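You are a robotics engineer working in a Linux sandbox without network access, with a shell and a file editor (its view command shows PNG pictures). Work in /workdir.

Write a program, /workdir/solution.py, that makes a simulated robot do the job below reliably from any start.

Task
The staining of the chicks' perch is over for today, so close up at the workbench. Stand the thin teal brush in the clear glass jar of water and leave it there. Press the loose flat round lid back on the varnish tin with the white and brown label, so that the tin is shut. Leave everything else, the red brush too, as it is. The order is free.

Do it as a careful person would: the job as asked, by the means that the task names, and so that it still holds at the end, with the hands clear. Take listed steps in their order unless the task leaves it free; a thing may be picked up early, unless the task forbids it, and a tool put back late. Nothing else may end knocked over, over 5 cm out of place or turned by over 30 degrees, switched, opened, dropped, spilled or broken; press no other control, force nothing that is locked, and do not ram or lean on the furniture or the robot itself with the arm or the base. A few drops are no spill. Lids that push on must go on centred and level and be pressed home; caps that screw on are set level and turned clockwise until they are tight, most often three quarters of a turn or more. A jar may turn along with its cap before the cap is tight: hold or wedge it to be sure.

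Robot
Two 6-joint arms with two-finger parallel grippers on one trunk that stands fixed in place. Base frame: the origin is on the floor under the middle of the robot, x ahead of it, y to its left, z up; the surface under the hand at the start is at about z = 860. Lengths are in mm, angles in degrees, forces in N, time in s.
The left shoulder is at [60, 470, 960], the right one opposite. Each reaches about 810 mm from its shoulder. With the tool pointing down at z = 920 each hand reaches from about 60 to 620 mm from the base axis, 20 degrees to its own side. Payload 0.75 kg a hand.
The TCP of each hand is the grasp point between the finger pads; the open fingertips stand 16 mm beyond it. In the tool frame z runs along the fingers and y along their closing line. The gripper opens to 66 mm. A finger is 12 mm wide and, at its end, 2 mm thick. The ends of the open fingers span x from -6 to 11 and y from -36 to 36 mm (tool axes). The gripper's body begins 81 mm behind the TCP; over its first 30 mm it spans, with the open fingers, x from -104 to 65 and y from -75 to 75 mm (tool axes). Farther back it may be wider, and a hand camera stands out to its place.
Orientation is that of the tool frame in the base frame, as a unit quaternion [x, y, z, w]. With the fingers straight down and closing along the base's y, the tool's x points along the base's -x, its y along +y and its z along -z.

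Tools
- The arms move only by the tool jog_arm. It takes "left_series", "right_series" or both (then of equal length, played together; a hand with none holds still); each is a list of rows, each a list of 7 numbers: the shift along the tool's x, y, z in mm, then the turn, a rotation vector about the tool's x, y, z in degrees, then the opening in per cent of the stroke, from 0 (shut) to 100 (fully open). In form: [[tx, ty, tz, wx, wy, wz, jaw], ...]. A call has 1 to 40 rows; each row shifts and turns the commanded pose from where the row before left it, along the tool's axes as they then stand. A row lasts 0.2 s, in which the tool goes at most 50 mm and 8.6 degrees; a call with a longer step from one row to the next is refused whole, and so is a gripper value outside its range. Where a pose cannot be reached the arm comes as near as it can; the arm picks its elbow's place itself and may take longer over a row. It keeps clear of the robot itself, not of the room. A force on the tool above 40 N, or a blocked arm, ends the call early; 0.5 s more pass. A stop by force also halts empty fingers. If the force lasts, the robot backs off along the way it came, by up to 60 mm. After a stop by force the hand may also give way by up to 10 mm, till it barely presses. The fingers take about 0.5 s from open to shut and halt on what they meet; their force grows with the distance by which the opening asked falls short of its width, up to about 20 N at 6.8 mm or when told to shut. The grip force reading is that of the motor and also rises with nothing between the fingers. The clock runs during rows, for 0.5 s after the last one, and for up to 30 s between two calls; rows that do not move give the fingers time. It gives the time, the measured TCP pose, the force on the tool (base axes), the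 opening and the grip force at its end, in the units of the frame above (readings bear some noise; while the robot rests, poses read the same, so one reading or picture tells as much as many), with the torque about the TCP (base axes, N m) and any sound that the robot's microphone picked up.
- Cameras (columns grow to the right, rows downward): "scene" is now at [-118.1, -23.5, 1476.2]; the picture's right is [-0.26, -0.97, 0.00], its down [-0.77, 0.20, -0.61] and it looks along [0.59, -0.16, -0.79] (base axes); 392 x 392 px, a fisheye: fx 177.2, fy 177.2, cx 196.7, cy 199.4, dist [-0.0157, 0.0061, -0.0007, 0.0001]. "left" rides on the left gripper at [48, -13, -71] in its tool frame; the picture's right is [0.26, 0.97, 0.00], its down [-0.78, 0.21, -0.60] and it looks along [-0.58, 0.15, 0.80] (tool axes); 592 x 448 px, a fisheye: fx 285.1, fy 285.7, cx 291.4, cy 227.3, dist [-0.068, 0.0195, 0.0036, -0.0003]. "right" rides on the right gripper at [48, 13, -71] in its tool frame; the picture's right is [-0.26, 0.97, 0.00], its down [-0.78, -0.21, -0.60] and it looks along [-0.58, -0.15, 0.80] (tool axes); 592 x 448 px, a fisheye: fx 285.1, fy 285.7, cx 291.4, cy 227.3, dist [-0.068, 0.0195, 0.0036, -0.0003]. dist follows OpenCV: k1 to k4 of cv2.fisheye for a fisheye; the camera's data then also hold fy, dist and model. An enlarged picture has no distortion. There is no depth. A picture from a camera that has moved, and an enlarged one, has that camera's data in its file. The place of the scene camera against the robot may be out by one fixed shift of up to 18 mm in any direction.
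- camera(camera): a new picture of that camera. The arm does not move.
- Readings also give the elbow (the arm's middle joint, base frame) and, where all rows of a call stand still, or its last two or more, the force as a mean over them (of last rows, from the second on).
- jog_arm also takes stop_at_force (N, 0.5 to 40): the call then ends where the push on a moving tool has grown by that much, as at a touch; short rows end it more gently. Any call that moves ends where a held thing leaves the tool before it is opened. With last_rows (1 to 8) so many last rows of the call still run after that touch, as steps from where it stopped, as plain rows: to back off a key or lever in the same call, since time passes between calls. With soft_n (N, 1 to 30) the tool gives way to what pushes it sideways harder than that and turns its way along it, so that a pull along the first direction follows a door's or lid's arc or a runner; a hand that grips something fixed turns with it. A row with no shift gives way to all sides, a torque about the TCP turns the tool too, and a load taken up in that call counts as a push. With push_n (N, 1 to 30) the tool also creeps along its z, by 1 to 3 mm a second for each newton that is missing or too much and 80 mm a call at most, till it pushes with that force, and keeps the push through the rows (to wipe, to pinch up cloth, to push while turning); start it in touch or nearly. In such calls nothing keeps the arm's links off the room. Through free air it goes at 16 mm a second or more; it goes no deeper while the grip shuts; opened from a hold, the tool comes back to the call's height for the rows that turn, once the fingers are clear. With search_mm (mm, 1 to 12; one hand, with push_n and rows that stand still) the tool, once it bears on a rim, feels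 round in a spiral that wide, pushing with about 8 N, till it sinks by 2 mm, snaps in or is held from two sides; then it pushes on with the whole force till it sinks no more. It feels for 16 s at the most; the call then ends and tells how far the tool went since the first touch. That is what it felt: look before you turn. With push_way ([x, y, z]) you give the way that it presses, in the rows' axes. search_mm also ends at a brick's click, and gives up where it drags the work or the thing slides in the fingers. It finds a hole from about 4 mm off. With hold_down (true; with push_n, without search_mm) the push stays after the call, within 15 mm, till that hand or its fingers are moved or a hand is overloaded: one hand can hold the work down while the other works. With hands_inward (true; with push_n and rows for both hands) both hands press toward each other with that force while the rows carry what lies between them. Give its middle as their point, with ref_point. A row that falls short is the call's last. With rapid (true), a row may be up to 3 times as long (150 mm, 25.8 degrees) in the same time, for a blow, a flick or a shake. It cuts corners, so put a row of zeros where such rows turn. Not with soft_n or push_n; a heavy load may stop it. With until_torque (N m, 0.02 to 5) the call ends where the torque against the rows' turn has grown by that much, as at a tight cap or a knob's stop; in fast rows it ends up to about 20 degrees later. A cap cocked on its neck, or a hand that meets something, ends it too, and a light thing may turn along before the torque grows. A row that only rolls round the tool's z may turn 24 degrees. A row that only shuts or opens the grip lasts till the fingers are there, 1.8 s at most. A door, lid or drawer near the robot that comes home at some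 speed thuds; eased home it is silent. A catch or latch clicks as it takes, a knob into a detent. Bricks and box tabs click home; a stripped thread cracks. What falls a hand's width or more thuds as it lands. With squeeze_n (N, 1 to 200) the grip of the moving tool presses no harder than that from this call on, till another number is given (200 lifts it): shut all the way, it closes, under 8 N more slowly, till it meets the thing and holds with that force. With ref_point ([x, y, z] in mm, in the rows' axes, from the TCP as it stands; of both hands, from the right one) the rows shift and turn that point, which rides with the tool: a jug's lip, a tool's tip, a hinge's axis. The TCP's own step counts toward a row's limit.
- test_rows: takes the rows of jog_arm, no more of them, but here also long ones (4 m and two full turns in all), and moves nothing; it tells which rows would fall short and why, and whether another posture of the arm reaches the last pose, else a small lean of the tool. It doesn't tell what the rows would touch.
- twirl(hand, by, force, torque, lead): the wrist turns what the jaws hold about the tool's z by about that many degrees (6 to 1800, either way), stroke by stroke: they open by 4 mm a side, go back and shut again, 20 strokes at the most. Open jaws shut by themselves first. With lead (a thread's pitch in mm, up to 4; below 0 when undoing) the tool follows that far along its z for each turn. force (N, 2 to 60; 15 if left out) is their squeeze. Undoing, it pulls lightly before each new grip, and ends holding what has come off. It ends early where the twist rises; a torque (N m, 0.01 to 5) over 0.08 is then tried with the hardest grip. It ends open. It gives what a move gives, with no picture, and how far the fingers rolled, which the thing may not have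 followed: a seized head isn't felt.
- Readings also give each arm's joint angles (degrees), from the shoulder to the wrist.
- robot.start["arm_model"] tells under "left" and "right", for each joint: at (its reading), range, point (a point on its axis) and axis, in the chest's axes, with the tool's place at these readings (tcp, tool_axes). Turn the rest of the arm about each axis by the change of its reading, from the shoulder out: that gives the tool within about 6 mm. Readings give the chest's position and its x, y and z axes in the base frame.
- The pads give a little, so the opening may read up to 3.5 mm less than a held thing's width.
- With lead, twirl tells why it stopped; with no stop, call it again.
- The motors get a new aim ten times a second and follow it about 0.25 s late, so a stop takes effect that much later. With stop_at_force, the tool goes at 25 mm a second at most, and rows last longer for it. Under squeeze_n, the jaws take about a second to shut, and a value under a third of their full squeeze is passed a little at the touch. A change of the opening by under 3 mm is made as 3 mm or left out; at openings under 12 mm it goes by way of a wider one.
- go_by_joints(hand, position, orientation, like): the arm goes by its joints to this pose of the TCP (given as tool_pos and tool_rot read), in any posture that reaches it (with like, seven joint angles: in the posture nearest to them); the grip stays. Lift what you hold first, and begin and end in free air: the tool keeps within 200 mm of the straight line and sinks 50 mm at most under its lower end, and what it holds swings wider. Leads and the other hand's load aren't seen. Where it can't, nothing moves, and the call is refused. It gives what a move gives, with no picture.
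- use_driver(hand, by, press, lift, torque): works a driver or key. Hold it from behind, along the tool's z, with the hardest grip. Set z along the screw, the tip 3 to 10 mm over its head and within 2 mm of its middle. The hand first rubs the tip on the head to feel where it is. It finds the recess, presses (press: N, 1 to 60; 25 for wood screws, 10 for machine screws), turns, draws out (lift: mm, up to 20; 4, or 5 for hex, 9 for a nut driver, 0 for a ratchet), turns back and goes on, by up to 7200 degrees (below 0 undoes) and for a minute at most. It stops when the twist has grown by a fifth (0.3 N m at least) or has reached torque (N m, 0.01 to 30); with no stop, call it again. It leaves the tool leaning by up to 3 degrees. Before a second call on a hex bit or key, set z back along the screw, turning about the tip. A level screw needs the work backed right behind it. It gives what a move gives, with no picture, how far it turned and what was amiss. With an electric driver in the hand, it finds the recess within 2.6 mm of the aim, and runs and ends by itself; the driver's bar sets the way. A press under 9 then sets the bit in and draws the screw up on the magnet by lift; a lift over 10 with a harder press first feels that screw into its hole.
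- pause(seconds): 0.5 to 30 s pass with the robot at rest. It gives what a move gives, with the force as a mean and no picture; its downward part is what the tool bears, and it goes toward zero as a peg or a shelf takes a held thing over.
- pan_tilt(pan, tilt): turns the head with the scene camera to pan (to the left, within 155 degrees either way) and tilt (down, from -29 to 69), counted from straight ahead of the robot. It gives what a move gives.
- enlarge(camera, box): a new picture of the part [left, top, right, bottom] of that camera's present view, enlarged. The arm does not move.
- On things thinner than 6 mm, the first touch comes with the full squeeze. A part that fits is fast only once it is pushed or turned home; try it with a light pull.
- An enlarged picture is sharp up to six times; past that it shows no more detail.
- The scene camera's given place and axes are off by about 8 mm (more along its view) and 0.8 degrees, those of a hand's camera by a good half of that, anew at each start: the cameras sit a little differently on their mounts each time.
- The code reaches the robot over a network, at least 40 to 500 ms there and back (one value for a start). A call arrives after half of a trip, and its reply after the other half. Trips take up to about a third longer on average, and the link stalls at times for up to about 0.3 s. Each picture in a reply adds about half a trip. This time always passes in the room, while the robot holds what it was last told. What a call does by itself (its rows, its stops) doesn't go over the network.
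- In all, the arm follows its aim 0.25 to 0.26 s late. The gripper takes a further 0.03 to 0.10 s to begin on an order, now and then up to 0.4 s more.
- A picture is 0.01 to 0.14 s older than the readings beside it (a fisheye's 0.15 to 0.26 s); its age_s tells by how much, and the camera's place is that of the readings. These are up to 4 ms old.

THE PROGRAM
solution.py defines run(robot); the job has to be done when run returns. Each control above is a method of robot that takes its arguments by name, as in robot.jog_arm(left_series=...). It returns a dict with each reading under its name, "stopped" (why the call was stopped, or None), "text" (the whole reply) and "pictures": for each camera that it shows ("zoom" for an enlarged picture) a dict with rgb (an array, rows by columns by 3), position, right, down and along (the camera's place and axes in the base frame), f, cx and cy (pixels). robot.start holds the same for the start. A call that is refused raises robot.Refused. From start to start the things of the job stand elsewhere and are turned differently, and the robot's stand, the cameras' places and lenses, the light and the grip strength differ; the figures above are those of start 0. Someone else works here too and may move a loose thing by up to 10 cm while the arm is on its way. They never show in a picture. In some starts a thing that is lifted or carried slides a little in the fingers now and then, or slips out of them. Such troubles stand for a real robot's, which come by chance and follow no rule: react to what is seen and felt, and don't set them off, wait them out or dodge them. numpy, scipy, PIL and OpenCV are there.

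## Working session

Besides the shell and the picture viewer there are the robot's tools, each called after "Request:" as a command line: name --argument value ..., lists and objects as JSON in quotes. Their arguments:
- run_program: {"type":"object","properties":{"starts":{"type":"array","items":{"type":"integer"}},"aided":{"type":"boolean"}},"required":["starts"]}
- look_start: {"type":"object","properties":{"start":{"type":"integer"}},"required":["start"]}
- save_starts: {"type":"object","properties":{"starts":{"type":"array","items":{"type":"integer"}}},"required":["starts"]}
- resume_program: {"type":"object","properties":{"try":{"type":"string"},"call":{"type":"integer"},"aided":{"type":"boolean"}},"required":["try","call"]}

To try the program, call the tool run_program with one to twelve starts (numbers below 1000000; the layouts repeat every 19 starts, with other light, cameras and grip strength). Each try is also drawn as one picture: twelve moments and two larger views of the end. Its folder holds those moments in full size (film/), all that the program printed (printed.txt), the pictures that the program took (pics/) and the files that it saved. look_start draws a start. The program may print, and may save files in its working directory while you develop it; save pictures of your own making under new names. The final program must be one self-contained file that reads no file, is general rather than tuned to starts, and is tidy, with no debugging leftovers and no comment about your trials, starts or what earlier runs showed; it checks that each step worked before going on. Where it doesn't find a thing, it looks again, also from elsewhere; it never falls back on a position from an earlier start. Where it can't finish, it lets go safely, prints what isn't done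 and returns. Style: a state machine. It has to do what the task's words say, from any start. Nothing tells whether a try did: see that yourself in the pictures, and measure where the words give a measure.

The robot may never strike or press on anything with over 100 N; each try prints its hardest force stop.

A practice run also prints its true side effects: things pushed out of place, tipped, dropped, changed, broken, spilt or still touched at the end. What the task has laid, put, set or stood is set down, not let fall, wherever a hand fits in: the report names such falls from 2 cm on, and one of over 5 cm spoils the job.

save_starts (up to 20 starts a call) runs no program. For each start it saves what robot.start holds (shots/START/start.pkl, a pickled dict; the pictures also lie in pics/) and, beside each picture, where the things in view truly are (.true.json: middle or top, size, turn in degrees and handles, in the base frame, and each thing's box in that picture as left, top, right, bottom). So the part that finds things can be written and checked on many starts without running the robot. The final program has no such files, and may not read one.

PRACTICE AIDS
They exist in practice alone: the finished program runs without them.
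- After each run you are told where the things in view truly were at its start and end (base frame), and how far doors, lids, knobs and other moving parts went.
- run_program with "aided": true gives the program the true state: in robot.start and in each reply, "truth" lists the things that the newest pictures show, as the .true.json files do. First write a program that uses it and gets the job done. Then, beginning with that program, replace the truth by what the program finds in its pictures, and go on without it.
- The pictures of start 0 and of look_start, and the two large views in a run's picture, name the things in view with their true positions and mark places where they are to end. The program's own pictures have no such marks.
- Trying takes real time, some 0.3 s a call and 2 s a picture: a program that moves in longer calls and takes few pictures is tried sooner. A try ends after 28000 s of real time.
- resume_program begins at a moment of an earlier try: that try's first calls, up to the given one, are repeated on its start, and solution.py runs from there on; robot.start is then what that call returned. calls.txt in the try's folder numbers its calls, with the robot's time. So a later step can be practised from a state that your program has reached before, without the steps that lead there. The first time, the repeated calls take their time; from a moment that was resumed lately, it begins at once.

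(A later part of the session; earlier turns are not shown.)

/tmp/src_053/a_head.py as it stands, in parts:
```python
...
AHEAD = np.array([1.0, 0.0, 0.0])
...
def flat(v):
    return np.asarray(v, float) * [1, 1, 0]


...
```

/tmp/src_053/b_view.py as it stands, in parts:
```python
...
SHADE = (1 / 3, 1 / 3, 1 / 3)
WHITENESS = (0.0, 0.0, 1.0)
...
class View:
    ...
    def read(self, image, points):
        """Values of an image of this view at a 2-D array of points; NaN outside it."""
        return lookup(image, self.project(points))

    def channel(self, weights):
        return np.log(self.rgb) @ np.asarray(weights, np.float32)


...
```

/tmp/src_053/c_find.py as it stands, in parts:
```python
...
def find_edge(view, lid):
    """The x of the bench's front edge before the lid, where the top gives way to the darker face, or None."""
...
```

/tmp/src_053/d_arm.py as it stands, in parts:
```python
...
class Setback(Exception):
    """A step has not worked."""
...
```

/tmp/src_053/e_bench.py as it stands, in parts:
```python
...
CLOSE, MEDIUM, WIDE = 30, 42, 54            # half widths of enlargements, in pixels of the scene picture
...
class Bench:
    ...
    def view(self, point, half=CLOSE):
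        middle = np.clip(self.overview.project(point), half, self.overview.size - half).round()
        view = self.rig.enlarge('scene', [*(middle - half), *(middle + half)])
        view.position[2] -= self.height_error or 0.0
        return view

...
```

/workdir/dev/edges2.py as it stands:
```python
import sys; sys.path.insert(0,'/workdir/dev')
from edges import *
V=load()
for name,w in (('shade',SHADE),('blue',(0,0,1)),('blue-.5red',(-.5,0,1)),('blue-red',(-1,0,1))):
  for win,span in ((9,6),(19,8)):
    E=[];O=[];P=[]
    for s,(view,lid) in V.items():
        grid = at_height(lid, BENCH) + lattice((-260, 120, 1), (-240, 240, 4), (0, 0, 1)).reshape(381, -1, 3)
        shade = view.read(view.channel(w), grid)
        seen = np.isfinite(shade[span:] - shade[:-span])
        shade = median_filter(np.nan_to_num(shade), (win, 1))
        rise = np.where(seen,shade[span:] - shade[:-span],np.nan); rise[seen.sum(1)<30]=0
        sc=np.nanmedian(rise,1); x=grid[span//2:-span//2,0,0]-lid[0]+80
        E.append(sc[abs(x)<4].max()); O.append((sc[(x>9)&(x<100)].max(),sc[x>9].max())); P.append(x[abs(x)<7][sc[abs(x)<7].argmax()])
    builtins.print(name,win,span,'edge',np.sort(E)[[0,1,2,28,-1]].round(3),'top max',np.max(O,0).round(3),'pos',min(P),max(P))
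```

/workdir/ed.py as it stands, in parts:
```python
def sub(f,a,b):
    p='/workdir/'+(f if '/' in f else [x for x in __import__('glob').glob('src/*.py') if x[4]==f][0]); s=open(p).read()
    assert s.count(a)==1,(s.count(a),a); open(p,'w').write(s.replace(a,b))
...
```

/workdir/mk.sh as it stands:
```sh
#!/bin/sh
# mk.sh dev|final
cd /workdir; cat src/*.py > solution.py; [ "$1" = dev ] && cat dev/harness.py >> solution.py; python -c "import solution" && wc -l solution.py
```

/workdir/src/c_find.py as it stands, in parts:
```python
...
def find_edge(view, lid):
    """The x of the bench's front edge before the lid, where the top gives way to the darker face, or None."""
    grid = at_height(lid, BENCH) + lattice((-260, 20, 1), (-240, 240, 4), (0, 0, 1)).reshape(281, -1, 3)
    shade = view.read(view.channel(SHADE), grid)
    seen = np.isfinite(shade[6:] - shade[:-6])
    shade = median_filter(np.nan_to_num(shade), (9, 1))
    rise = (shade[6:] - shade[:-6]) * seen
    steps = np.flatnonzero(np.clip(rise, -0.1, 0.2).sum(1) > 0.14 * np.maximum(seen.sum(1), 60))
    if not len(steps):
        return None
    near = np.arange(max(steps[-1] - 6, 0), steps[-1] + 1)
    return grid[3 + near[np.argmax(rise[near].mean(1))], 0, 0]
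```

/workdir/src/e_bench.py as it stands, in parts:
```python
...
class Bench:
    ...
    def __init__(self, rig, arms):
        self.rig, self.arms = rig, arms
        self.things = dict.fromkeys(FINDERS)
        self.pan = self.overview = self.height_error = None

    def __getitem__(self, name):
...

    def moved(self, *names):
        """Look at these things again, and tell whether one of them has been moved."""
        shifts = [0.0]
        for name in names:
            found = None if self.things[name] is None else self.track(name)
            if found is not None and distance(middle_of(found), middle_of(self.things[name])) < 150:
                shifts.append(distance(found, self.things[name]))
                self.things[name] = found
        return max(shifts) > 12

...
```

```bash
cd /workdir && cat src/f_plan.py; cat src/g_job.py | head -190
```

```text
# ---------------------------------------------------------------- choosing how to hold the hand

Plan = namedtuple('Plan', 'arm poses')

GRIPS_FROM_END = (38.0, 48.0, 58.0)         # where the brush's handle may be taken
BRUSH_OPENING, LID_OPENING = 26.0, 40.0
BRUSH_LEAN = 8.0                            # away from the hand, so that it comes to rest on the far rim
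TIP_OVER_JAR = JAR_TOP + 35
FINGER_SPOT = 28.0                          # from the lid's middle to the finger that slides it on the bench
SEATING_SPOT = 17.0                         # the same on the tin, where only a push near the middle seats it
LID_FROM_EDGE = 19.0                        # from the bench's edge to the middle of the lid that is to be pinched
SLIDING_DIP, PINCH_DIP, LAYING_DIP = 87.0, 30.0, 4.0
PINCH_FLOOR = BENCH + 7                     # any lower, the pinching hand would meet the robot's own body
LAYING_OFFSET = 27.0                        # the lid is laid this far short, so that the lower finger clears the tin


def best_plan(options, walls, openings, purpose):
    """The cheapest of (cost, arm, poses) that its arm can follow; a lack of room beside the walls costs too."""
    best, least = None, np.inf
    for cost, arm, poses in sorted(options, key=lambda option: option[0]):
        if cost >= least:
            break
        plan = Plan(arm, [Pose(position + arm.offset, axes) for position, axes in poses])
        if arm.can_follow(plan.poses):
            room = min(clearance(pose, opening, walls) for pose, opening in zip(poses, openings))
            cost += 4 * max(0.0, 15 - room)
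            if room > 3 and cost < least:
                best, least = plan, cost
    if best is None:
        raise Setback(f'there is no room or reach to {purpose}')
    return best


def touching(point, axes):
    """The pose in which the ends of the shut fingers just touch a level surface at this point."""
    position = point - axes @ FINGERTIP
    return Pose(position + 6 * abs(axes[2, 0]) * UP, axes)


def plan_grasp(bench):
    """Poses to look at the brush, to grip it with the bristles toward the tool's x, and to lift it."""
    brush, options = bench['brush'], []
    for from_end, tilt, cant, skew in product(GRIPS_FROM_END, range(-30, 31, 10), (0, -8, 8), (0, -10, 10)):
        axes = tool_axes(heading(brush[0] - brush[1]) + skew, 90 + tilt) @ turn('x', cant)
        grip = touching(at_height(brush[0] + from_end * unit(brush[1] - brush[0]), BENCH), axes)
        poses = [Pose(grip.position + axes @ [70, 0, -95], axes), grip, Pose(grip.position + 50 * UP, axes)]
        cost = 0.7 * from_end + tilt ** 2 / 10 + 3 * abs(cant) + 2 * abs(skew)
        for arm in bench.arms:
            stretch = arm.stretch(Pose(poses[2].position + arm.offset, axes))
            options.append((cost + 0.2 * distance(arm.shoulder, bench['jar']) + 3 * stretch, arm, poses))
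    return best_plan(options, bench.walls('jar', 'tin'), (STROKE + 20, BRUSH_OPENING), 'take the brush')


def plan_standing(bench, arm):
    """Poses with the held brush's tip over the jar and on its floor, and for drawing back."""
    jar, (end, tip), options = bench['jar'], arm.load, []
    way = unit(tip - end)
    for swing, lean, short, gap in product(range(-135, 136, 15), (BRUSH_LEAN, 0, -BRUSH_LEAN), (0, 7, 14), (0, 10)):
        bearing = bench.bearing(jar) + swing
        axes = tool_axes(bearing, lean + np.degrees(np.arcsin(way[2])), -heading(way))
        aim = jar - short * spokes(bearing)
        poses = [Pose(at_height(aim, z) - axes @ tip, axes) for z in (TIP_OVER_JAR, BENCH + JAR_FLOOR + gap)]
        poses.append(Pose(poses[1].position - 45 * spokes(bearing) + 25 * UP, axes))
        handle = poses[0].position + axes @ (end + (HANDLE_LENGTH - 40) * way)
        hidden = max(bench.hidden(point, 25, poses[0], 10) for point in (handle, jar))
        cost = 0.3 * abs(swing + 80 * arm.side) + 3 * (BRUSH_LEAN - lean + short) + 4 * hidden + 8 * gap
        options.append((cost, arm, poses))
    return best_plan(options, bench.walls('jar', 'tin'), [BRUSH_OPENING] * 3, 'stand the brush in the jar')


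def looking(arm, point, axes):
    """A pose about these axes from which the hand sees a point between its fingers; it leans out to a far one."""
    outward = flat(point - arm.shoulder)
    axes = turn_by(np.clip((np.linalg.norm(outward) - 440) / 6, 0, 25) * unit(np.cross(outward, UP))) @ axes
    return Pose(point + axes @ [35, 0, -90], axes)


def plan_slide(bench, slides):
    """Poses to look at the lid, to touch it and to have slid it, for one of the slides: (cost, spot, goal).

    The shut fingers stand as upright as they can, for only then do they take the lid along.
    """
    lid, walls, options = bench['lid'], bench.walls('jar', 'tin'), []
    walls = walls[walls[:, 2] > lid[2]]
    for (cost, spot, goal), swing, cant in product(slides, range(-180, 180, 15), (0, -7, 7, -14, 14)):
        axes = tool_axes(bench.bearing(goal) + swing, SLIDING_DIP) @ turn('x', cant)
        start, end = (touching(place + spot + (LID_HEIGHT - DAB_HEIGHT) * UP, axes) for place in (lid, goal))
        cost += 0.1 * abs(swing) + 0.5 * cant ** 2
        cost += 3 * (bench.hidden(lid, DAB_RADIUS, start, 0) + bench.hidden(goal, DAB_RADIUS, end, 0))
        for arm in bench.arms:
            stretch = np.linalg.norm(flat(end.position - arm.shoulder))
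            options.append((cost + 0.1 * stretch, arm, [looking(arm, lid, axes), start, end]))
    return best_plan(options, walls, (STROKE + 20, 0, 0), 'slide the lid')


def plan_slide_out(bench, goal):
    """The finger bears beyond the lid's middle, where the bench still carries it."""
    return plan_slide(bench, [(0, FINGER_SPOT * spokes(side), goal) for side in (-80, -60, -30, 30, 60, 80)])


def plan_centring(bench):
    """Slide the lid to the middle of the tin, or at first part of the way if that is easier.

    The finger bears over the tin but behind the lid's middle, lest the leading edge dip into the opening.
    """
    lid, slides = bench['lid'], []
    goal = at_height(bench['tin'], lid[2])
    way, left = unit(goal - lid), distance(goal, lid)
    stages = [(0, goal, [SEATING_SPOT], (125, 150, 175) if left > 3 else range(25, 180, 25))]
    if left > 18:
        stages.append((100, goal - 11 * way, (24, 31), (115, 145, 175)))
    if left > 28:
        stages.append((270, lid + 11 * way, (24, 31), (85, 115, 145, 175)))
    for cost, end, radii, sides in stages:
        for radius, side in product(radii, np.outer([-1, 1], sides).flat):
            spot = radius * spokes(heading(way) + side)
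            if distance(lid + spot, goal) < OPENING_RADIUS:
                slides.append((cost + 2 * radius, spot, end))
    return plan_slide(bench, slides)


def plan_press(bench):
    """Poses to look at the centred lid and to touch its middle; leaning fingers do not drag it away again."""
    lid, options = bench['lid'], []
    for arm, dip in product(bench.arms, (74, 66, 58)):
        axes = tool_axes(heading(lid - arm.shoulder), dip)
        poses = [looking(arm, lid, axes), touching(lid + (LID_HEIGHT - DAB_HEIGHT) * UP, axes)]
        options.append((distance(arm.shoulder, lid) - dip, arm, poses))
    return best_plan(options, bench.walls('jar'), (STROKE, 0), 'press the lid')


def pinch_poses(lid, axes):
    """Poses to look at the overhanging lid, before it, around its edge, and with it lifted."""
    inward = unit(flat(axes[:, 2]))
    return [Pose(at_height(lid - back * inward, max(lid[2] + rise, PINCH_FLOOR)), axes)
            for back, rise in ((95, 55), (80, 12), (47, 5), (47, 80))]


def plan_pinch(bench):
    lid, options = at_height(bench['lid'], BENCH + DAB_HEIGHT), []
    for arm, bearing in product(bench.arms, (0, -15, 15)):
        poses = pinch_poses(lid, tool_axes(bearing, PINCH_DIP, -90 * arm.side))
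        far = [distance(arm.shoulder - arm.offset, place) for place in (bench['tin'], lid)]
        options.append((2 * abs(bearing) + np.dot(far, [0.5, 0.07]), arm, poses))
    return best_plan(options, bench.walls('jar', 'tin'), [LID_OPENING] * 4, 'pinch the lid')


def laying_place(tin, axes):
    """Where the middle of the held lid is to be when the fingers open."""
    return at_height(tin, TIN_TOP + DAB_HEIGHT + 3) - LAYING_OFFSET * unit(flat(axes[:, 2]))


def plan_laying(bench, arm):
    """Poses with the held lid over the tin and on it, and for drawing back; the hand stays beside the view."""
    tin, options = bench['tin'], []
    for bearing in range(-90, 91, 10):
        axes = tool_axes(bearing, LAYING_DIP, -90 * arm.side)
        place = laying_place(tin, axes)
        down = place - axes @ middle_of(arm.load)
        poses = [Pose(position, axes) for position in (down + 40 * UP, down, down - 50 * spokes(bearing))]
        options.append((abs(bearing - bench.bearing(tin) + 40 * arm.side), arm, poses))
    return best_plan(options, bench.walls('jar'), [LID_OPENING] * 3, 'lay the lid on the tin')


# ---------------------------------------------------------------- the state machine

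class State(Enum):
    """Each state is named after the method that carries it out and returns the next one."""
    SURVEY = 'survey'
    SLIDE_LID_OUT = 'slide_lid_out'
    PINCH_LID = 'pinch_lid'
    LAY_LID = 'lay_lid'
    CENTRE_LID = 'centre_lid'
    PRESS_LID = 'press_lid'
    TAKE_BRUSH = 'take_brush'
    STAND_BRUSH = 'stand_brush'
    RECOVER = 'recover'
    DONE = 'done'


MOST_TRIES, MOST_SETBACKS = 9, 14
SAG = 9.0                                   # the hanging brush is this much lower than the readings tell
CENTRED, SEAT_PLAY = 2.0, 5.0               # from the middle of the lid to that of the rim: aimed for, and at most


class Job:
    def __init__(self, robot):
        self.rig = Rig(robot)
        self.arms = [Arm(self.rig, 'left'), Arm(self.rig, 'right')]
        self.bench = Bench(self.rig, self.arms)
        self.tries = Counter()
        self.taken = None                   # the arm that holds a thing, and the poses that would put it back
        self.lid_pressed = self.tin_shut = self.brush_standing = False

    def run(self):
        state = State.SURVEY
        while state is not State.DONE:
            self.tries[state] += 1
            try:
                if self.spent(state) and state not in (State.SURVEY, State.RECOVER):
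                    raise Setback('tried too often')
                state = getattr(self, state.value)()
            except Setback as setback:
                print(f'{state.value}: {setback}')
                state = State.RECOVER
        if not self.tin_shut:
            print('Not done: the lid is not pressed home on the varnish tin.')
        if not self.brush_standing:
            print('Not done: the teal brush does not stand in the jar.')
        if self.tin_shut and self.brush_standing:
            print('Done: the tin is shut and the teal brush stands in the jar.')

    @property
    def snapped(self):
        return 'snap' in self.rig.heard

    def spent(self, *states):
        return any(self.tries[state] > MOST_TRIES for state in states)

    def survey(self):
        """With the hands out of the way, see how things stand and what is to be done next."""
        bench = self.bench
        for arm in self.arms:
            arm.park()
        bench.gauge_camera()
        tin, jar, lid = (bench.locate(name) for name in ('tin', 'jar', 'lid'))
        self.tin_shut = tin and lid and self.lid_pressed and self.lid_on_tin(SEAT_PLAY if self.snapped else CENTRED)
        self.brush_standing = jar and brush_in_jar(bench.view(bench['jar'] + 50 * UP, MEDIUM), bench['jar'])
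        lid_steps = (State.SLIDE_LID_OUT, State.PINCH_LID, State.LAY_LID, State.CENTRE_LID, State.PRESS_LID)
        if tin and lid and not self.tin_shut and not self.spent(*lid_steps):
            return State.CENTRE_LID if self.lid_on_tin(TIN_RADIUS) else State.SLIDE_LID_OUT
        if jar and not self.brush_standing and not self.spent(State.TAKE_BRUSH, State.STAND_BRUSH):
            return State.TAKE_BRUSH if bench.locate('brush') else State.DONE
        return State.DONE

    def lid_on_tin(self, within):
        lid = self.bench['lid']
        return lid[2] > TIN_TOP - 30 and np.linalg.norm(flat(lid - self.bench['tin'])) < within

    def begin(self, plan):
        """Clear the other arm away and take the open hand to the plan's first pose."""
        for arm in self.arms:
            if arm is not plan.arm:
                arm.park()
        plan.arm.open(STROKE)
        plan.arm.travel(plan.poses[0])
        plan.arm.jog()
        return plan

    def tie(self, arm, offset):
        """Note how far a thing lies for this hand's camera from where the scene camera saw it."""
        if np.linalg.norm(offset) > 70:
            raise Setback('the hand sees the thing in another place')
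        for other in self.arms:
            if other is arm or not other.offset.any():
                other.offset = flat(offset)

    # ------------------------------------------------------------ the lid

    def see_lid(self, surface, view=None):
        """Where the scene camera sees the lid, which lies on a surface of this height."""
        view = view or self.bench.view(self.bench['lid'])
        dab = find_dab(view, surface, 50)
        if dab is None:
            raise Setback('the lid is not where it should be')
        self.bench.things['lid'] = view.levelled(dab.position, surface + DAB_HEIGHT)
        return self.bench['lid']

    def fix_lid(self, arm):
        """The lid's pose as the hand's camera sees it; the hand moves aside if glare hides the dab."""
        lid = self.bench['lid']
        for aside in (0, -35, 70):
            if aside:
                arm.jog(35 * UP + aside * flat(arm.pose.axes[:, 0]))
            dab = find_dab(arm.look(), lid[2], 35)
            if dab is not None:
                self.tie(arm, dab.position - lid)
                return dab
        raise Setback('the hand does not see the lid')

    def refix_lid(self, arm, lid):
        """The lid's place after a closer look, unless a finger is in the way."""
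        dab = find_dab(arm.look(), lid[2], 20, least_likeness=0.93)
        if dab is not None and distance(dab.position, lid) > 20:
            raise Setback('the lid has been moved')
        return lid if dab is None else dab.position

    def poise_over_lid(self, plan):
        """Bring the shut fingers just over the lid as planned; False if things have been moved meanwhile."""
        arm, (position, axes) = plan.arm, plan.poses[1]
        from_lid = position - arm.offset - self.bench['lid']
        self.begin(plan)
        if self.bench.moved('lid', 'tin', 'jar'):
            return False
        lid, level = self.fix_lid(arm)
        arm.opening = 0.0
        arm.reach(Pose(lid + level @ from_lid + 16 * UP, level @ axes), within=4)
        arm.reach(Pose(self.refix_lid(arm, lid) + level @ from_lid + 8 * UP, level @ axes), rounds=3)
        return True

    def touch_lid(self, arm, surface):
        """Set the poised fingers on the lid, and tell where they then are from its middle."""
        planned = self.bench['lid']
        if distance(self.see_lid(surface), planned) > 8:
            raise Setback('the lid has been moved')
        arm.press(TOUCHING_FORCE, rest=8)
        return arm.pose.position - self.see_lid(surface)

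    def edge_place(self):
        """The nearest place at the bench's edge to which the lid can be slid without meeting anything."""
        bench, lid = self.bench, self.see_lid(BENCH)
        edge = find_edge(bench.view(lid - 60 * AHEAD, WIDE), lid)
        if edge is None:
            raise Setback("the bench's edge is not to be seen")
        walls = flat(bench.walls('jar', 'tin'))
        for aside in sorted(range(-150, 151, 15), key=abs):
            place = np.array([edge + LID_FROM_EDGE, lid[1] + aside, lid[2]])
            gaps = [np.linalg.norm(walls - flat(point), axis=1).min() for point in np.linspace(lid, place, 12)]
            if min(gaps) > min(gaps[0] - 1, LID_RADIUS + 10) and gaps[-1] > LID_RADIUS + 20:
                return place
        raise Setback("the lid's way to the edge is blocked")

    def slide_lid_out(self):
        """Slide the lid until its near side overhangs the bench."""
        goal = self.edge_place()
        if distance(goal, self.bench['lid']) < 7:
            return State.PINCH_LID
        arm, _ = plan = plan_slide_out(self.bench, goal)
        if not self.poise_over_lid(plan):
            return State.SLIDE_LID_OUT
        finger, lid = self.touch_lid(arm, BENCH), self.bench['lid']
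        for _ in range(14):
            way = (goal - lid) * [1, 0.5, 0]
            if np.linalg.norm(way) < 3 or distance(arm.pose.position - lid, finger) > 16:
                break
            arm.press(SLIDING_FORCE, limited(0.8 * way, 35))
            lid = self.see_lid(BENCH)
        arm.jog(60 * UP, step=10)
        return State.PINCH_LID if abs(self.see_lid(BENCH)[0] - goal[0]) < 7 else State.SLIDE_LID_OUT

    def pinch_lid(self):
        """Take the overhanging edge of the lid between the fingers and lift it."""
        arm, poses = self.begin(plan_pinch(self.bench))
        axes = poses[0].axes
        if self.bench.moved('lid'):
            return State.SURVEY
        lid = self.fix_lid(arm).position
        arm.opening = LID_OPENING
        arm.reach(pinch_poses(lid, axes)[1], within=3)
        _, before, around, lifted = pinch_poses(self.refix_lid(arm, lid), axes)
        arm.reach(around, step=6)
        for arm.opening, rise in ((26.0, 11), (0.0, 8)):
            arm.jog(rise * UP, rest=3)
        self.taken = Plan(arm, [lifted, Pose(around.position + 12 * UP, axes), before])
```

```bash
cd /workdir && cat src/g_job.py | tail -n +191
```

```text
        arm.load = [0, 0, LID_RADIUS] + LID_RADIUS * spokes(np.arange(0.0, 360.0, 45.0))[:, [0, 2, 1]]
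        arm.check_hold()
        arm.reach(lifted, step=8, within=15)
        return State.LAY_LID

    def lay_lid(self):
        """Carry the lid to the tin and lay it on the rim, a little short of the middle."""
        bench, arm = self.bench, self.taken.arm
        _, poses = plan_laying(bench, arm)
        axes, planned = poses[0].axes, bench['tin']
        arm.travel(Pose(poses[0].position + 70 * UP, axes))
        if bench.moved('tin', 'jar'):
            return State.LAY_LID
        arm.reach(poses[0], within=10)
        for height in (12, 0, 0, 0, 0):
            view = bench.view(at_height(bench['tin'], TIN_TOP - 20), CLOSE + 3)
            held = arm.pose.position + arm.pose.axes @ middle_of(arm.load) - arm.offset
            tin, dab = find_tin(view), find_dab(view, held[2], 35)
            bench.things['tin'] = bench['tin'] if tin is None else tin
            if dab is None or distance(dab.position, held) > 70:
                raise Setback('the lid is not seen in the hand')
            if distance(bench['tin'], planned) > 20:
                return State.LAY_LID
            miss = laying_place(bench['tin'], axes) - dab.position
            if np.linalg.norm(miss) < 3:
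                break
            arm.reach(Pose(arm.pose.position + miss + height * UP, axes), step=5)
        arm.open(22.0)
        arm.jog(poses[2].position - poses[1].position, step=8)
        self.see_lid(TIN_TOP, bench.view(at_height(bench['tin'], TIN_TOP)))
        return State.CENTRE_LID

    def lid_to_tin(self):
        """The way from the middle of the lid that lies on the tin to the middle of the rim."""
        view = self.bench.view(self.bench['tin'] + 15 * UP)
        tin = find_tin(view)
        if tin is not None:
            self.bench.things['tin'] = tin
        return flat(self.bench['tin'] - self.see_lid(TIN_TOP, view))

    def centre_lid(self):
        """Slide the lid to the middle of the rim, where it may already snap under the finger."""
        bench, way = self.bench, self.lid_to_tin()
        if not self.lid_on_tin(SEAT_PLAY):
            self.rig.heard = ''
        if self.snapped or (self.lid_on_tin(CENTRED) and not self.lid_pressed):
            return State.PRESS_LID
        self.lid_pressed = False
        arm, (_, start, end) = plan = plan_centring(bench)
        rest = way - (end.position - start.position)
        if not self.poise_over_lid(plan):
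            return State.SURVEY
        finger, way, tin = self.touch_lid(arm, TIN_TOP), self.lid_to_tin(), bench['tin']
        firm = outward = unit(way) @ unit(flat(tin - arm.shoulder)) > 0.3   # setting off outward, a light finger skids
        arm.press(SEATING_FORCE if firm else SLIDING_FORCE, rest=5)
        for _ in range(18):
            astray = distance(bench['tin'], tin) > 3 or distance(arm.pose.position - bench['lid'], finger) > 11
            if self.snapped or astray or distance(way, rest) < np.clip(np.linalg.norm(rest), CENTRED - 0.5, 3):
                break
            arm.press(SEATING_FORCE if firm else SLIDING_FORCE, limited(0.7 * (way - rest), 9), step=1.5)
            before, way = way, self.lid_to_tin()
            firm = outward and distance(way, before) < 2 and not self.lid_on_tin(2 * SEAT_PLAY)
        if self.lid_on_tin(SEAT_PLAY):
            arm.press(SEATING_FORCE, rest=5)
        arm.lift_off()
        return State.CENTRE_LID

    def press_lid(self):
        """Press firmly on the middle of the lid, and harder if it has not yet been heard to snap."""
        arm, _ = plan = plan_press(self.bench)
        if not self.poise_over_lid(plan):
            return State.SURVEY
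        arm.press(TOUCHING_FORCE, rest=8)
        for force in PRESSING_FORCES:
            arm.press(force, rest=5)
            if self.snapped:
                break
        self.lid_pressed = True
        arm.lift_off()
        return State.SURVEY

    # ------------------------------------------------------------ the brush

    def take_brush(self):
        """Grip the brush near the end of its handle and lift it."""
        bench = self.bench
        arm, (_, (position, axes), _) = self.begin(plan_grasp(bench))
        from_end = position - arm.offset - bench['brush'][0]
        if bench.moved('brush', 'jar', 'tin'):
            return State.TAKE_BRUSH
        brush = find_brush(arm.look())
        if brush is None or distance(brush, bench['brush']) > 70:
            raise Setback('the hand does not see the brush')
        self.tie(arm, middle_of(brush) - middle_of(bench['brush']))
        if arm.joints_at(Pose(brush[0] + from_end + 50 * UP, axes)) is None:
            return State.TAKE_BRUSH
        way = unit(brush[1] - brush[0])
        arm.opening = BRUSH_OPENING
        arm.reach(Pose(brush[0] + from_end + 22 * UP, axes), within=4)
        shifts = [end - brush[0] for handle in find_handles(arm.look()) for end in handle]
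        shift = min(shifts, key=np.linalg.norm, default=np.inf)
        if np.linalg.norm(shift) > 30:
            raise Setback('the brush has been moved')
        brush += shift - (shift @ way) * way
        self.tie(arm, middle_of(brush) - middle_of(bench['brush']))
        grip = Pose(brush[0] + from_end, axes)
        for height in (20, 2):
            arm.reach(Pose(grip.position + height * UP, axes), step=6, within=3, rounds=2)
        arm.press(TOUCHING_FORCE, rest=8)
        arm.jog(4 * UP)
        arm.opening = 0.0
        arm.jog(rest=4)
        lifted = Pose(grip.position + 50 * UP, axes)
        self.taken = Plan(arm, [lifted, Pose(grip.position + 3 * UP, axes), lifted])
        arm.load = (brush - arm.pose.position) @ axes * [1, 0, 1]
        arm.check_hold()
        arm.reach(lifted, step=8, within=15)
        return State.STAND_BRUSH

    def stand_brush(self):
        """Turn the bristles down, lower them to the jar's floor and let the handle lean on the rim."""
        bench, arm = self.bench, self.taken.arm
        _, (over, down, back) = plan_standing(bench, arm)
        aim = over.position + over.axes @ arm.load[1] - arm.offset - bench['jar']
        arm.travel(over)
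        arm.reach(over, within=6)
        if bench.moved('jar', 'tin'):
            return State.STAND_BRUSH
        for _ in range(5):
            view = bench.view(at_height(bench['jar'], JAR_TOP + 40), MEDIUM)
            brush, jar = self.see_held_brush(arm, view), find_jar(view)
            if brush is None:
                raise Setback('the brush is not seen in the hand')
            if (jar is None or distance(jar, bench['jar']) > 5) and bench.moved('jar'):
                return State.STAND_BRUSH
            if self.brush_has_swung(arm, brush.way, 5 + 1.5 * self.tries[State.STAND_BRUSH]):
                return State.STAND_BRUSH
            miss = bench['jar'] + aim - brush.tip
            if np.linalg.norm(flat(miss)) < 4:
                break
            arm.reach(Pose(arm.pose.position + miss, over.axes))
        else:
            raise Setback('the brush does not come over the jar')
        arm.reach(Pose(arm.pose.position + miss + down.position - over.position, over.axes), 8, 6, rounds=2)
        brush = self.see_held_brush(arm, bench.view(at_height(bench['jar'], JAR_TOP), MEDIUM))
        if brush is not None and (brush.tip[2] > JAR_TOP - 40 or self.brush_has_swung(arm, brush.way, 25)):
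            arm.jog(over.position - down.position, step=8)      # the bristles have caught on the rim
            return State.STAND_BRUSH
        arm.open(BRUSH_OPENING)
        arm.jog(back.position - down.position, step=8)
        return State.SURVEY

    @staticmethod
    def see_held_brush(arm, view):
        end, tip = arm.pose.position - arm.offset - SAG * UP + arm.load @ arm.pose.axes.T
        return find_held_brush(view, end + HANDLE_LENGTH * unit(tip - end), unit(tip - end))

    @staticmethod
    def brush_has_swung(arm, way, degrees):
        """Whether the brush, seen to point this way, has turned so far in the fingers; if so, note how it is held."""
        held, way = unit(arm.load[1] - arm.load[0]), way @ arm.pose.axes
        swung = held @ way < np.cos(np.radians(degrees))
        if swung:
            arm.load = np.outer(arm.load @ held, way)
        return swung

    # ------------------------------------------------------------ after a setback

    def recover(self):
        """Put back whatever is still held, or failing that set it down, and take the hands away."""
        for arm, step in product(self.arms, (self.put_back, self.put_back, Arm.set_down, Arm.withdraw, Arm.park)):
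            try:
                step(arm)
            except Setback as setback:
                print(f'recover: {setback}')
        return State.SURVEY if self.tries[State.RECOVER] < MOST_SETBACKS else State.DONE

    def put_back(self, arm):
        if arm.holding and arm.load is not None:
            over, down, away = self.taken.poses
            arm.travel(over)
            arm.reach(down, step=6, within=4)
            arm.open(BRUSH_OPENING)
            arm.reach(away, step=8, within=10)


def run(robot):
    Job(robot).run()
```

```bash
cd /workdir && sed -i 's/\.round(3)/.astype(float).round(3).tolist()/g' dev/edges2.py && python dev/edges2.py; rm -f log.txt
```

```text
shade 9 6 edge [0.301, 0.307, 0.317, 0.367, 0.404] top max [0.076, 0.179] pos -1.0 2.0
shade 19 8 edge [0.305, 0.307, 0.326, 0.369, 0.402] top max [0.083, 0.083] pos -3.0 2.0
blue 9 6 edge [0.353, 0.359, 0.382, 0.443, 0.505] top max [0.08, 0.204] pos -1.0 2.0
blue 19 8 edge [0.365, 0.373, 0.376, 0.439, 0.502] top max [0.071, 0.071] pos -3.0 1.0
blue-.5red 9 6 edge [0.227, 0.231, 0.238, 0.287, 0.34] top max [0.051, 0.121] pos -1.0 1.0
blue-.5red 19 8 edge [0.233, 0.236, 0.236, 0.284, 0.337] top max [0.045, 0.045] pos -2.0 1.0
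blue-red 9 6 edge [0.085, 0.091, 0.096, 0.129, 0.17] top max [0.012, 0.061] pos -1.0 1.0
blue-red 19 8 edge [0.085, 0.092, 0.097, 0.134, 0.171] top max [0.012, 0.03] pos -2.0 1.0
```

```bash
cd /workdir && cat ed.py && python - <<'E'
from ed import *
sub('c','''    shade = view.read(view.channel(SHADE), grid)
    seen = np.isfinite(shade[6:] - shade[:-6])
    shade = median_filter(np.nan_to_num(shade), (9, 1))
    rise = (shade[6:] - shade[:-6]) * seen
    steps = np.flatnonzero(np.clip(rise, -0.1, 0.2).sum(1) > 0.14 * np.maximum(seen.sum(1), 60))
    if not len(steps):
        return None
    near = np.arange(max(steps[-1] - 6, 0), steps[-1] + 1)
    return grid[3 + near[np.argmax(rise[near].mean(1))], 0, 0]
''','''    light = view.read(view.channel(WHITENESS), grid)
    seen = np.isfinite(light[8:] - light[:-8])
    light = median_filter(np.nan_to_num(light), (19, 1))
    rises = light[8:] - light[:-8]
    steps = [x for x, rise, columns in zip(grid[4:, 0, 0], rises, seen)
             if columns.sum() > 30 and np.median(rise[columns]) > 0.2]
    return np.mean([x for x in steps if x > steps[-1] - 10]) if steps else None
''')
E
./mk.sh final; python dev/edges.py
```

```text
def sub(f,a,b):
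    p='/workdir/'+(f if '/' in f else [x for x in __import__('glob').glob('src/*.py') if x[4]==f][0]); s=open(p).read()
    assert s.count(a)==1,(s.count(a),a); open(p,'w').write(s.replace(a,b))
def between(f,a,b,new):
    p='/workdir/'+(f if '/' in f else [x for x in __import__('glob').glob('src/*.py') if x[4]==f][0]); s=open(p).read()
    assert s.count(a)==1,(s.count(a),a); i=s.index(a); j=s.index(b,i); open(p,'w').write(s[:i]+new+s[j:])
1375 solution.py
10 0 | 11 0 | 13 0 | 14 0 | 15 0 | 16 1 | 17 0 | 18 0 | 8 1 | 19 0 | 20 0 | 21 0 | 22 0 | 23 0 | 24 0 | 27 1 | 33 0 | 26 0 | 37 0 | 42 0 | 43 0 | 51 0 | 56 0 | 64 0 | 70 0 | 73 0 | 108 0 | 112 0 | 113 0 | 114 0 | 115 1 | 116 0 | 117 0 | 118 0 | 119 0 | 120 0 | 121 0 | 122 0 | 123 0 | 131 0 | 134 1 | 141 0 | 153 0 | 160 0 | 124 0 | 172 0 | 179 0 | 125 0 | 126 0 | 127 0 | 128 0 | 129 0 | 130 0 | 132 -1 | 191 1 | 198 0 | 
```

```bash
cd /workdir && python - <<'E'
from ed import *
sub('g','''        edge = find_edge(bench.view(lid - 60 * AHEAD, WIDE), lid)
        if edge is None:
            raise Setback("the bench's edge is not to be seen")
        walls = flat(bench.walls('jar', 'tin'))
''','''        edge, walls = bench.edge_before(lid), flat(bench.walls('jar', 'tin'))
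''')
sub('e','''        self.pan = self.overview = self.height_error = None
''','''        self.pan = self.overview = self.height_error = self.edge = None
''')
sub('e','''    def moved(self, *names):
''','''    def edge_before(self, point):
        """The x of the bench's front edge; it is measured once, before any hand is in the way."""
        if self.edge is None:
            self.edge = find_edge(self.view(point - 60 * AHEAD, WIDE), point)
        if self.edge is None:
            raise Setback("the bench's edge is not to be seen")
        return self.edge

    def moved(self, *names):
''')
E
./mk.sh dev; cat dev/harness.py; cat res.py; rm -rf /tmp/src_054; cp -r src /tmp/src_054
```

```text
1438 solution.py


# ======== dev harness
import pickle as _pk, inspect as _ins
np.set_printoptions(precision=1, suppress=True, linewidth=220)
import builtins as _b
def print(*a):
    with open('log.txt', 'a') as f: _b.print(*a, file=f)
_T = {}; _N = [0]; _K = {'teal brush': 'br', 'water jar': 'jar', 'wood varnish tin': 'tin', 'lid': 'lid'}
def _f(v): return None if v is None else _f(v.position) + _f(v.axes[:2, 2] * 57.3) if isinstance(v, Pose) else np.round(np.asarray(v, float), 1).tolist()
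class _Spy:
    def __init__(s, r): s.r = r; s.start = r.start; s.Refused = r.Refused
    def __getattr__(s, tool):
        def call(**a):
            _N[0] += 1
            r = getattr(s.r, tool)(**a); ch = []
            t = r.get('truth') or []
            for th in (t.get('things', t) if isinstance(t, dict) else t):
                k = _K.get(th['name'])
                if k:
                    v = [int(c) for c in th['centre']] + [int(th['yaw']), int(th['tilt'])] + ([int(th['foot_top_z'][0])] if k in ('br', 'lid') else [])
                    if _T.get(k) != v: ch.append(f'{k}={v}')
                    _T[k] = v
            extra = [l for l in r['text'].split('\n') if not l.startswith(('left', 'right', 'chest', 'head ', 'clock', 'stops so'))]
            who = '<'.join(f.function for f in _ins.stack(0)[2:5])
            if tool in ('jog_arm', 'go_by_joints'):
                h = a.get('hand') or ('left' if 'left_series' in a else 'right')
                print(f'#{_N[0]} t{r["clock"]} {h[0]} {who}', a.get('push_n', ''), r[h + '_tool_pos'], 'F', r[h + '_ft_force'], 'w', r[h + '_width'], *([np.delete(r[h + '_joint angles'], 2).round().astype(int).tolist(), np.delete(a['like'], 2).round().astype(int).tolist()[3:]] if 'like' in a else []), *ch, *extra)
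            elif tool == 'enlarge':
                P = dict(r['pictures']['zoom']); P['rgb'] = cv2.imencode('.png', np.asarray(P['rgb']))[1]
                _pk.dump(dict(P=P, last={k: v for k, v in r.items() if k not in ('pictures', 'truth')}, truth=r.get('truth'), who=who, T=dict(_T), dz=_J[0].bench.height_error, gains=_J[0].rig.gains.get(a['camera'], 1.0)), open(f'p{_N[0]:03d}_{a["camera"]}.pkl', 'wb'))
                print(f'#{_N[0]} pic {a["camera"]} {who}', *ch)
            return r
        return call
def _wrap(name):
    g = globals()[name]
    def w(*a, **k):
        r = g(*a, **k); print('     ', name, _f(r)); return r
    globals()[name] = w
    for k in FINDERS:
        if FINDERS[k] is g: FINDERS[k] = w
for _n in ('find_tin', 'find_jar', 'find_dab', 'find_brush', 'find_edge', 'find_held_brush', 'brush_in_jar', 'find_mount_error'): _wrap(_n)
_bp = best_plan
def best_plan(options, walls, openings, purpose):
    p = _bp(options, walls, openings, purpose)
    o = [o for o in options if o[1] is p.arm and o[2][1].axes is p.poses[1].axes][0]
    room = min(clearance(a, b, walls) for a, b in zip(o[2], openings))
    print('  PLAN', purpose, p.arm.name, 'cost/room', _f([o[0], room]), 'z', _f(p.poses[1].axes[2] * 57.3), 'q', _f(p.arm.joints_at(p.poses[0])), 'off', _f(p.arm.offset)); return p
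def _st(n):
    g = getattr(Job, n)
    def w(self): print('STATE', n); return g(self)
    setattr(Job, n, w)
for _s in State:
    if _s is not State.DONE: _st(_s.value)
_J = []
def run(robot):
    _J.append(Job(_Spy(robot))); _J[0].run()
    print('END', {s.value: n for s, n in _J[0].tries.items() if n > 1}, _T)
import sys,glob,re
from itertools import groupby
for r in sorted(glob.glob(f'/workdir/runs/{sys.argv[1]}*'),key=lambda r:(r.split('_')[0],int(r.split('start')[1]))):
    import os
    L=open(r+('/log.txt' if os.path.exists(r+'/log.txt') else '/printed.txt')).read().splitlines(); s=int(r.split('start')[1])
    E=[re.sub(r"'jar'.*?\], |'|stopped( in row \d+)? \(\w+ hand\): |; the commanded pose.*|\(the readings.*|: the tin is shut.*",'',l)[:210] for l in L if not re.match(r'#| |STATE|\.|$',l)]
    from collections import Counter
    print(r.split('/')[-1],f'L{s%19}',*[e+(f' x{n}' if n>1 else '') for e,n in Counter(E).items()],sep=' | ')
```

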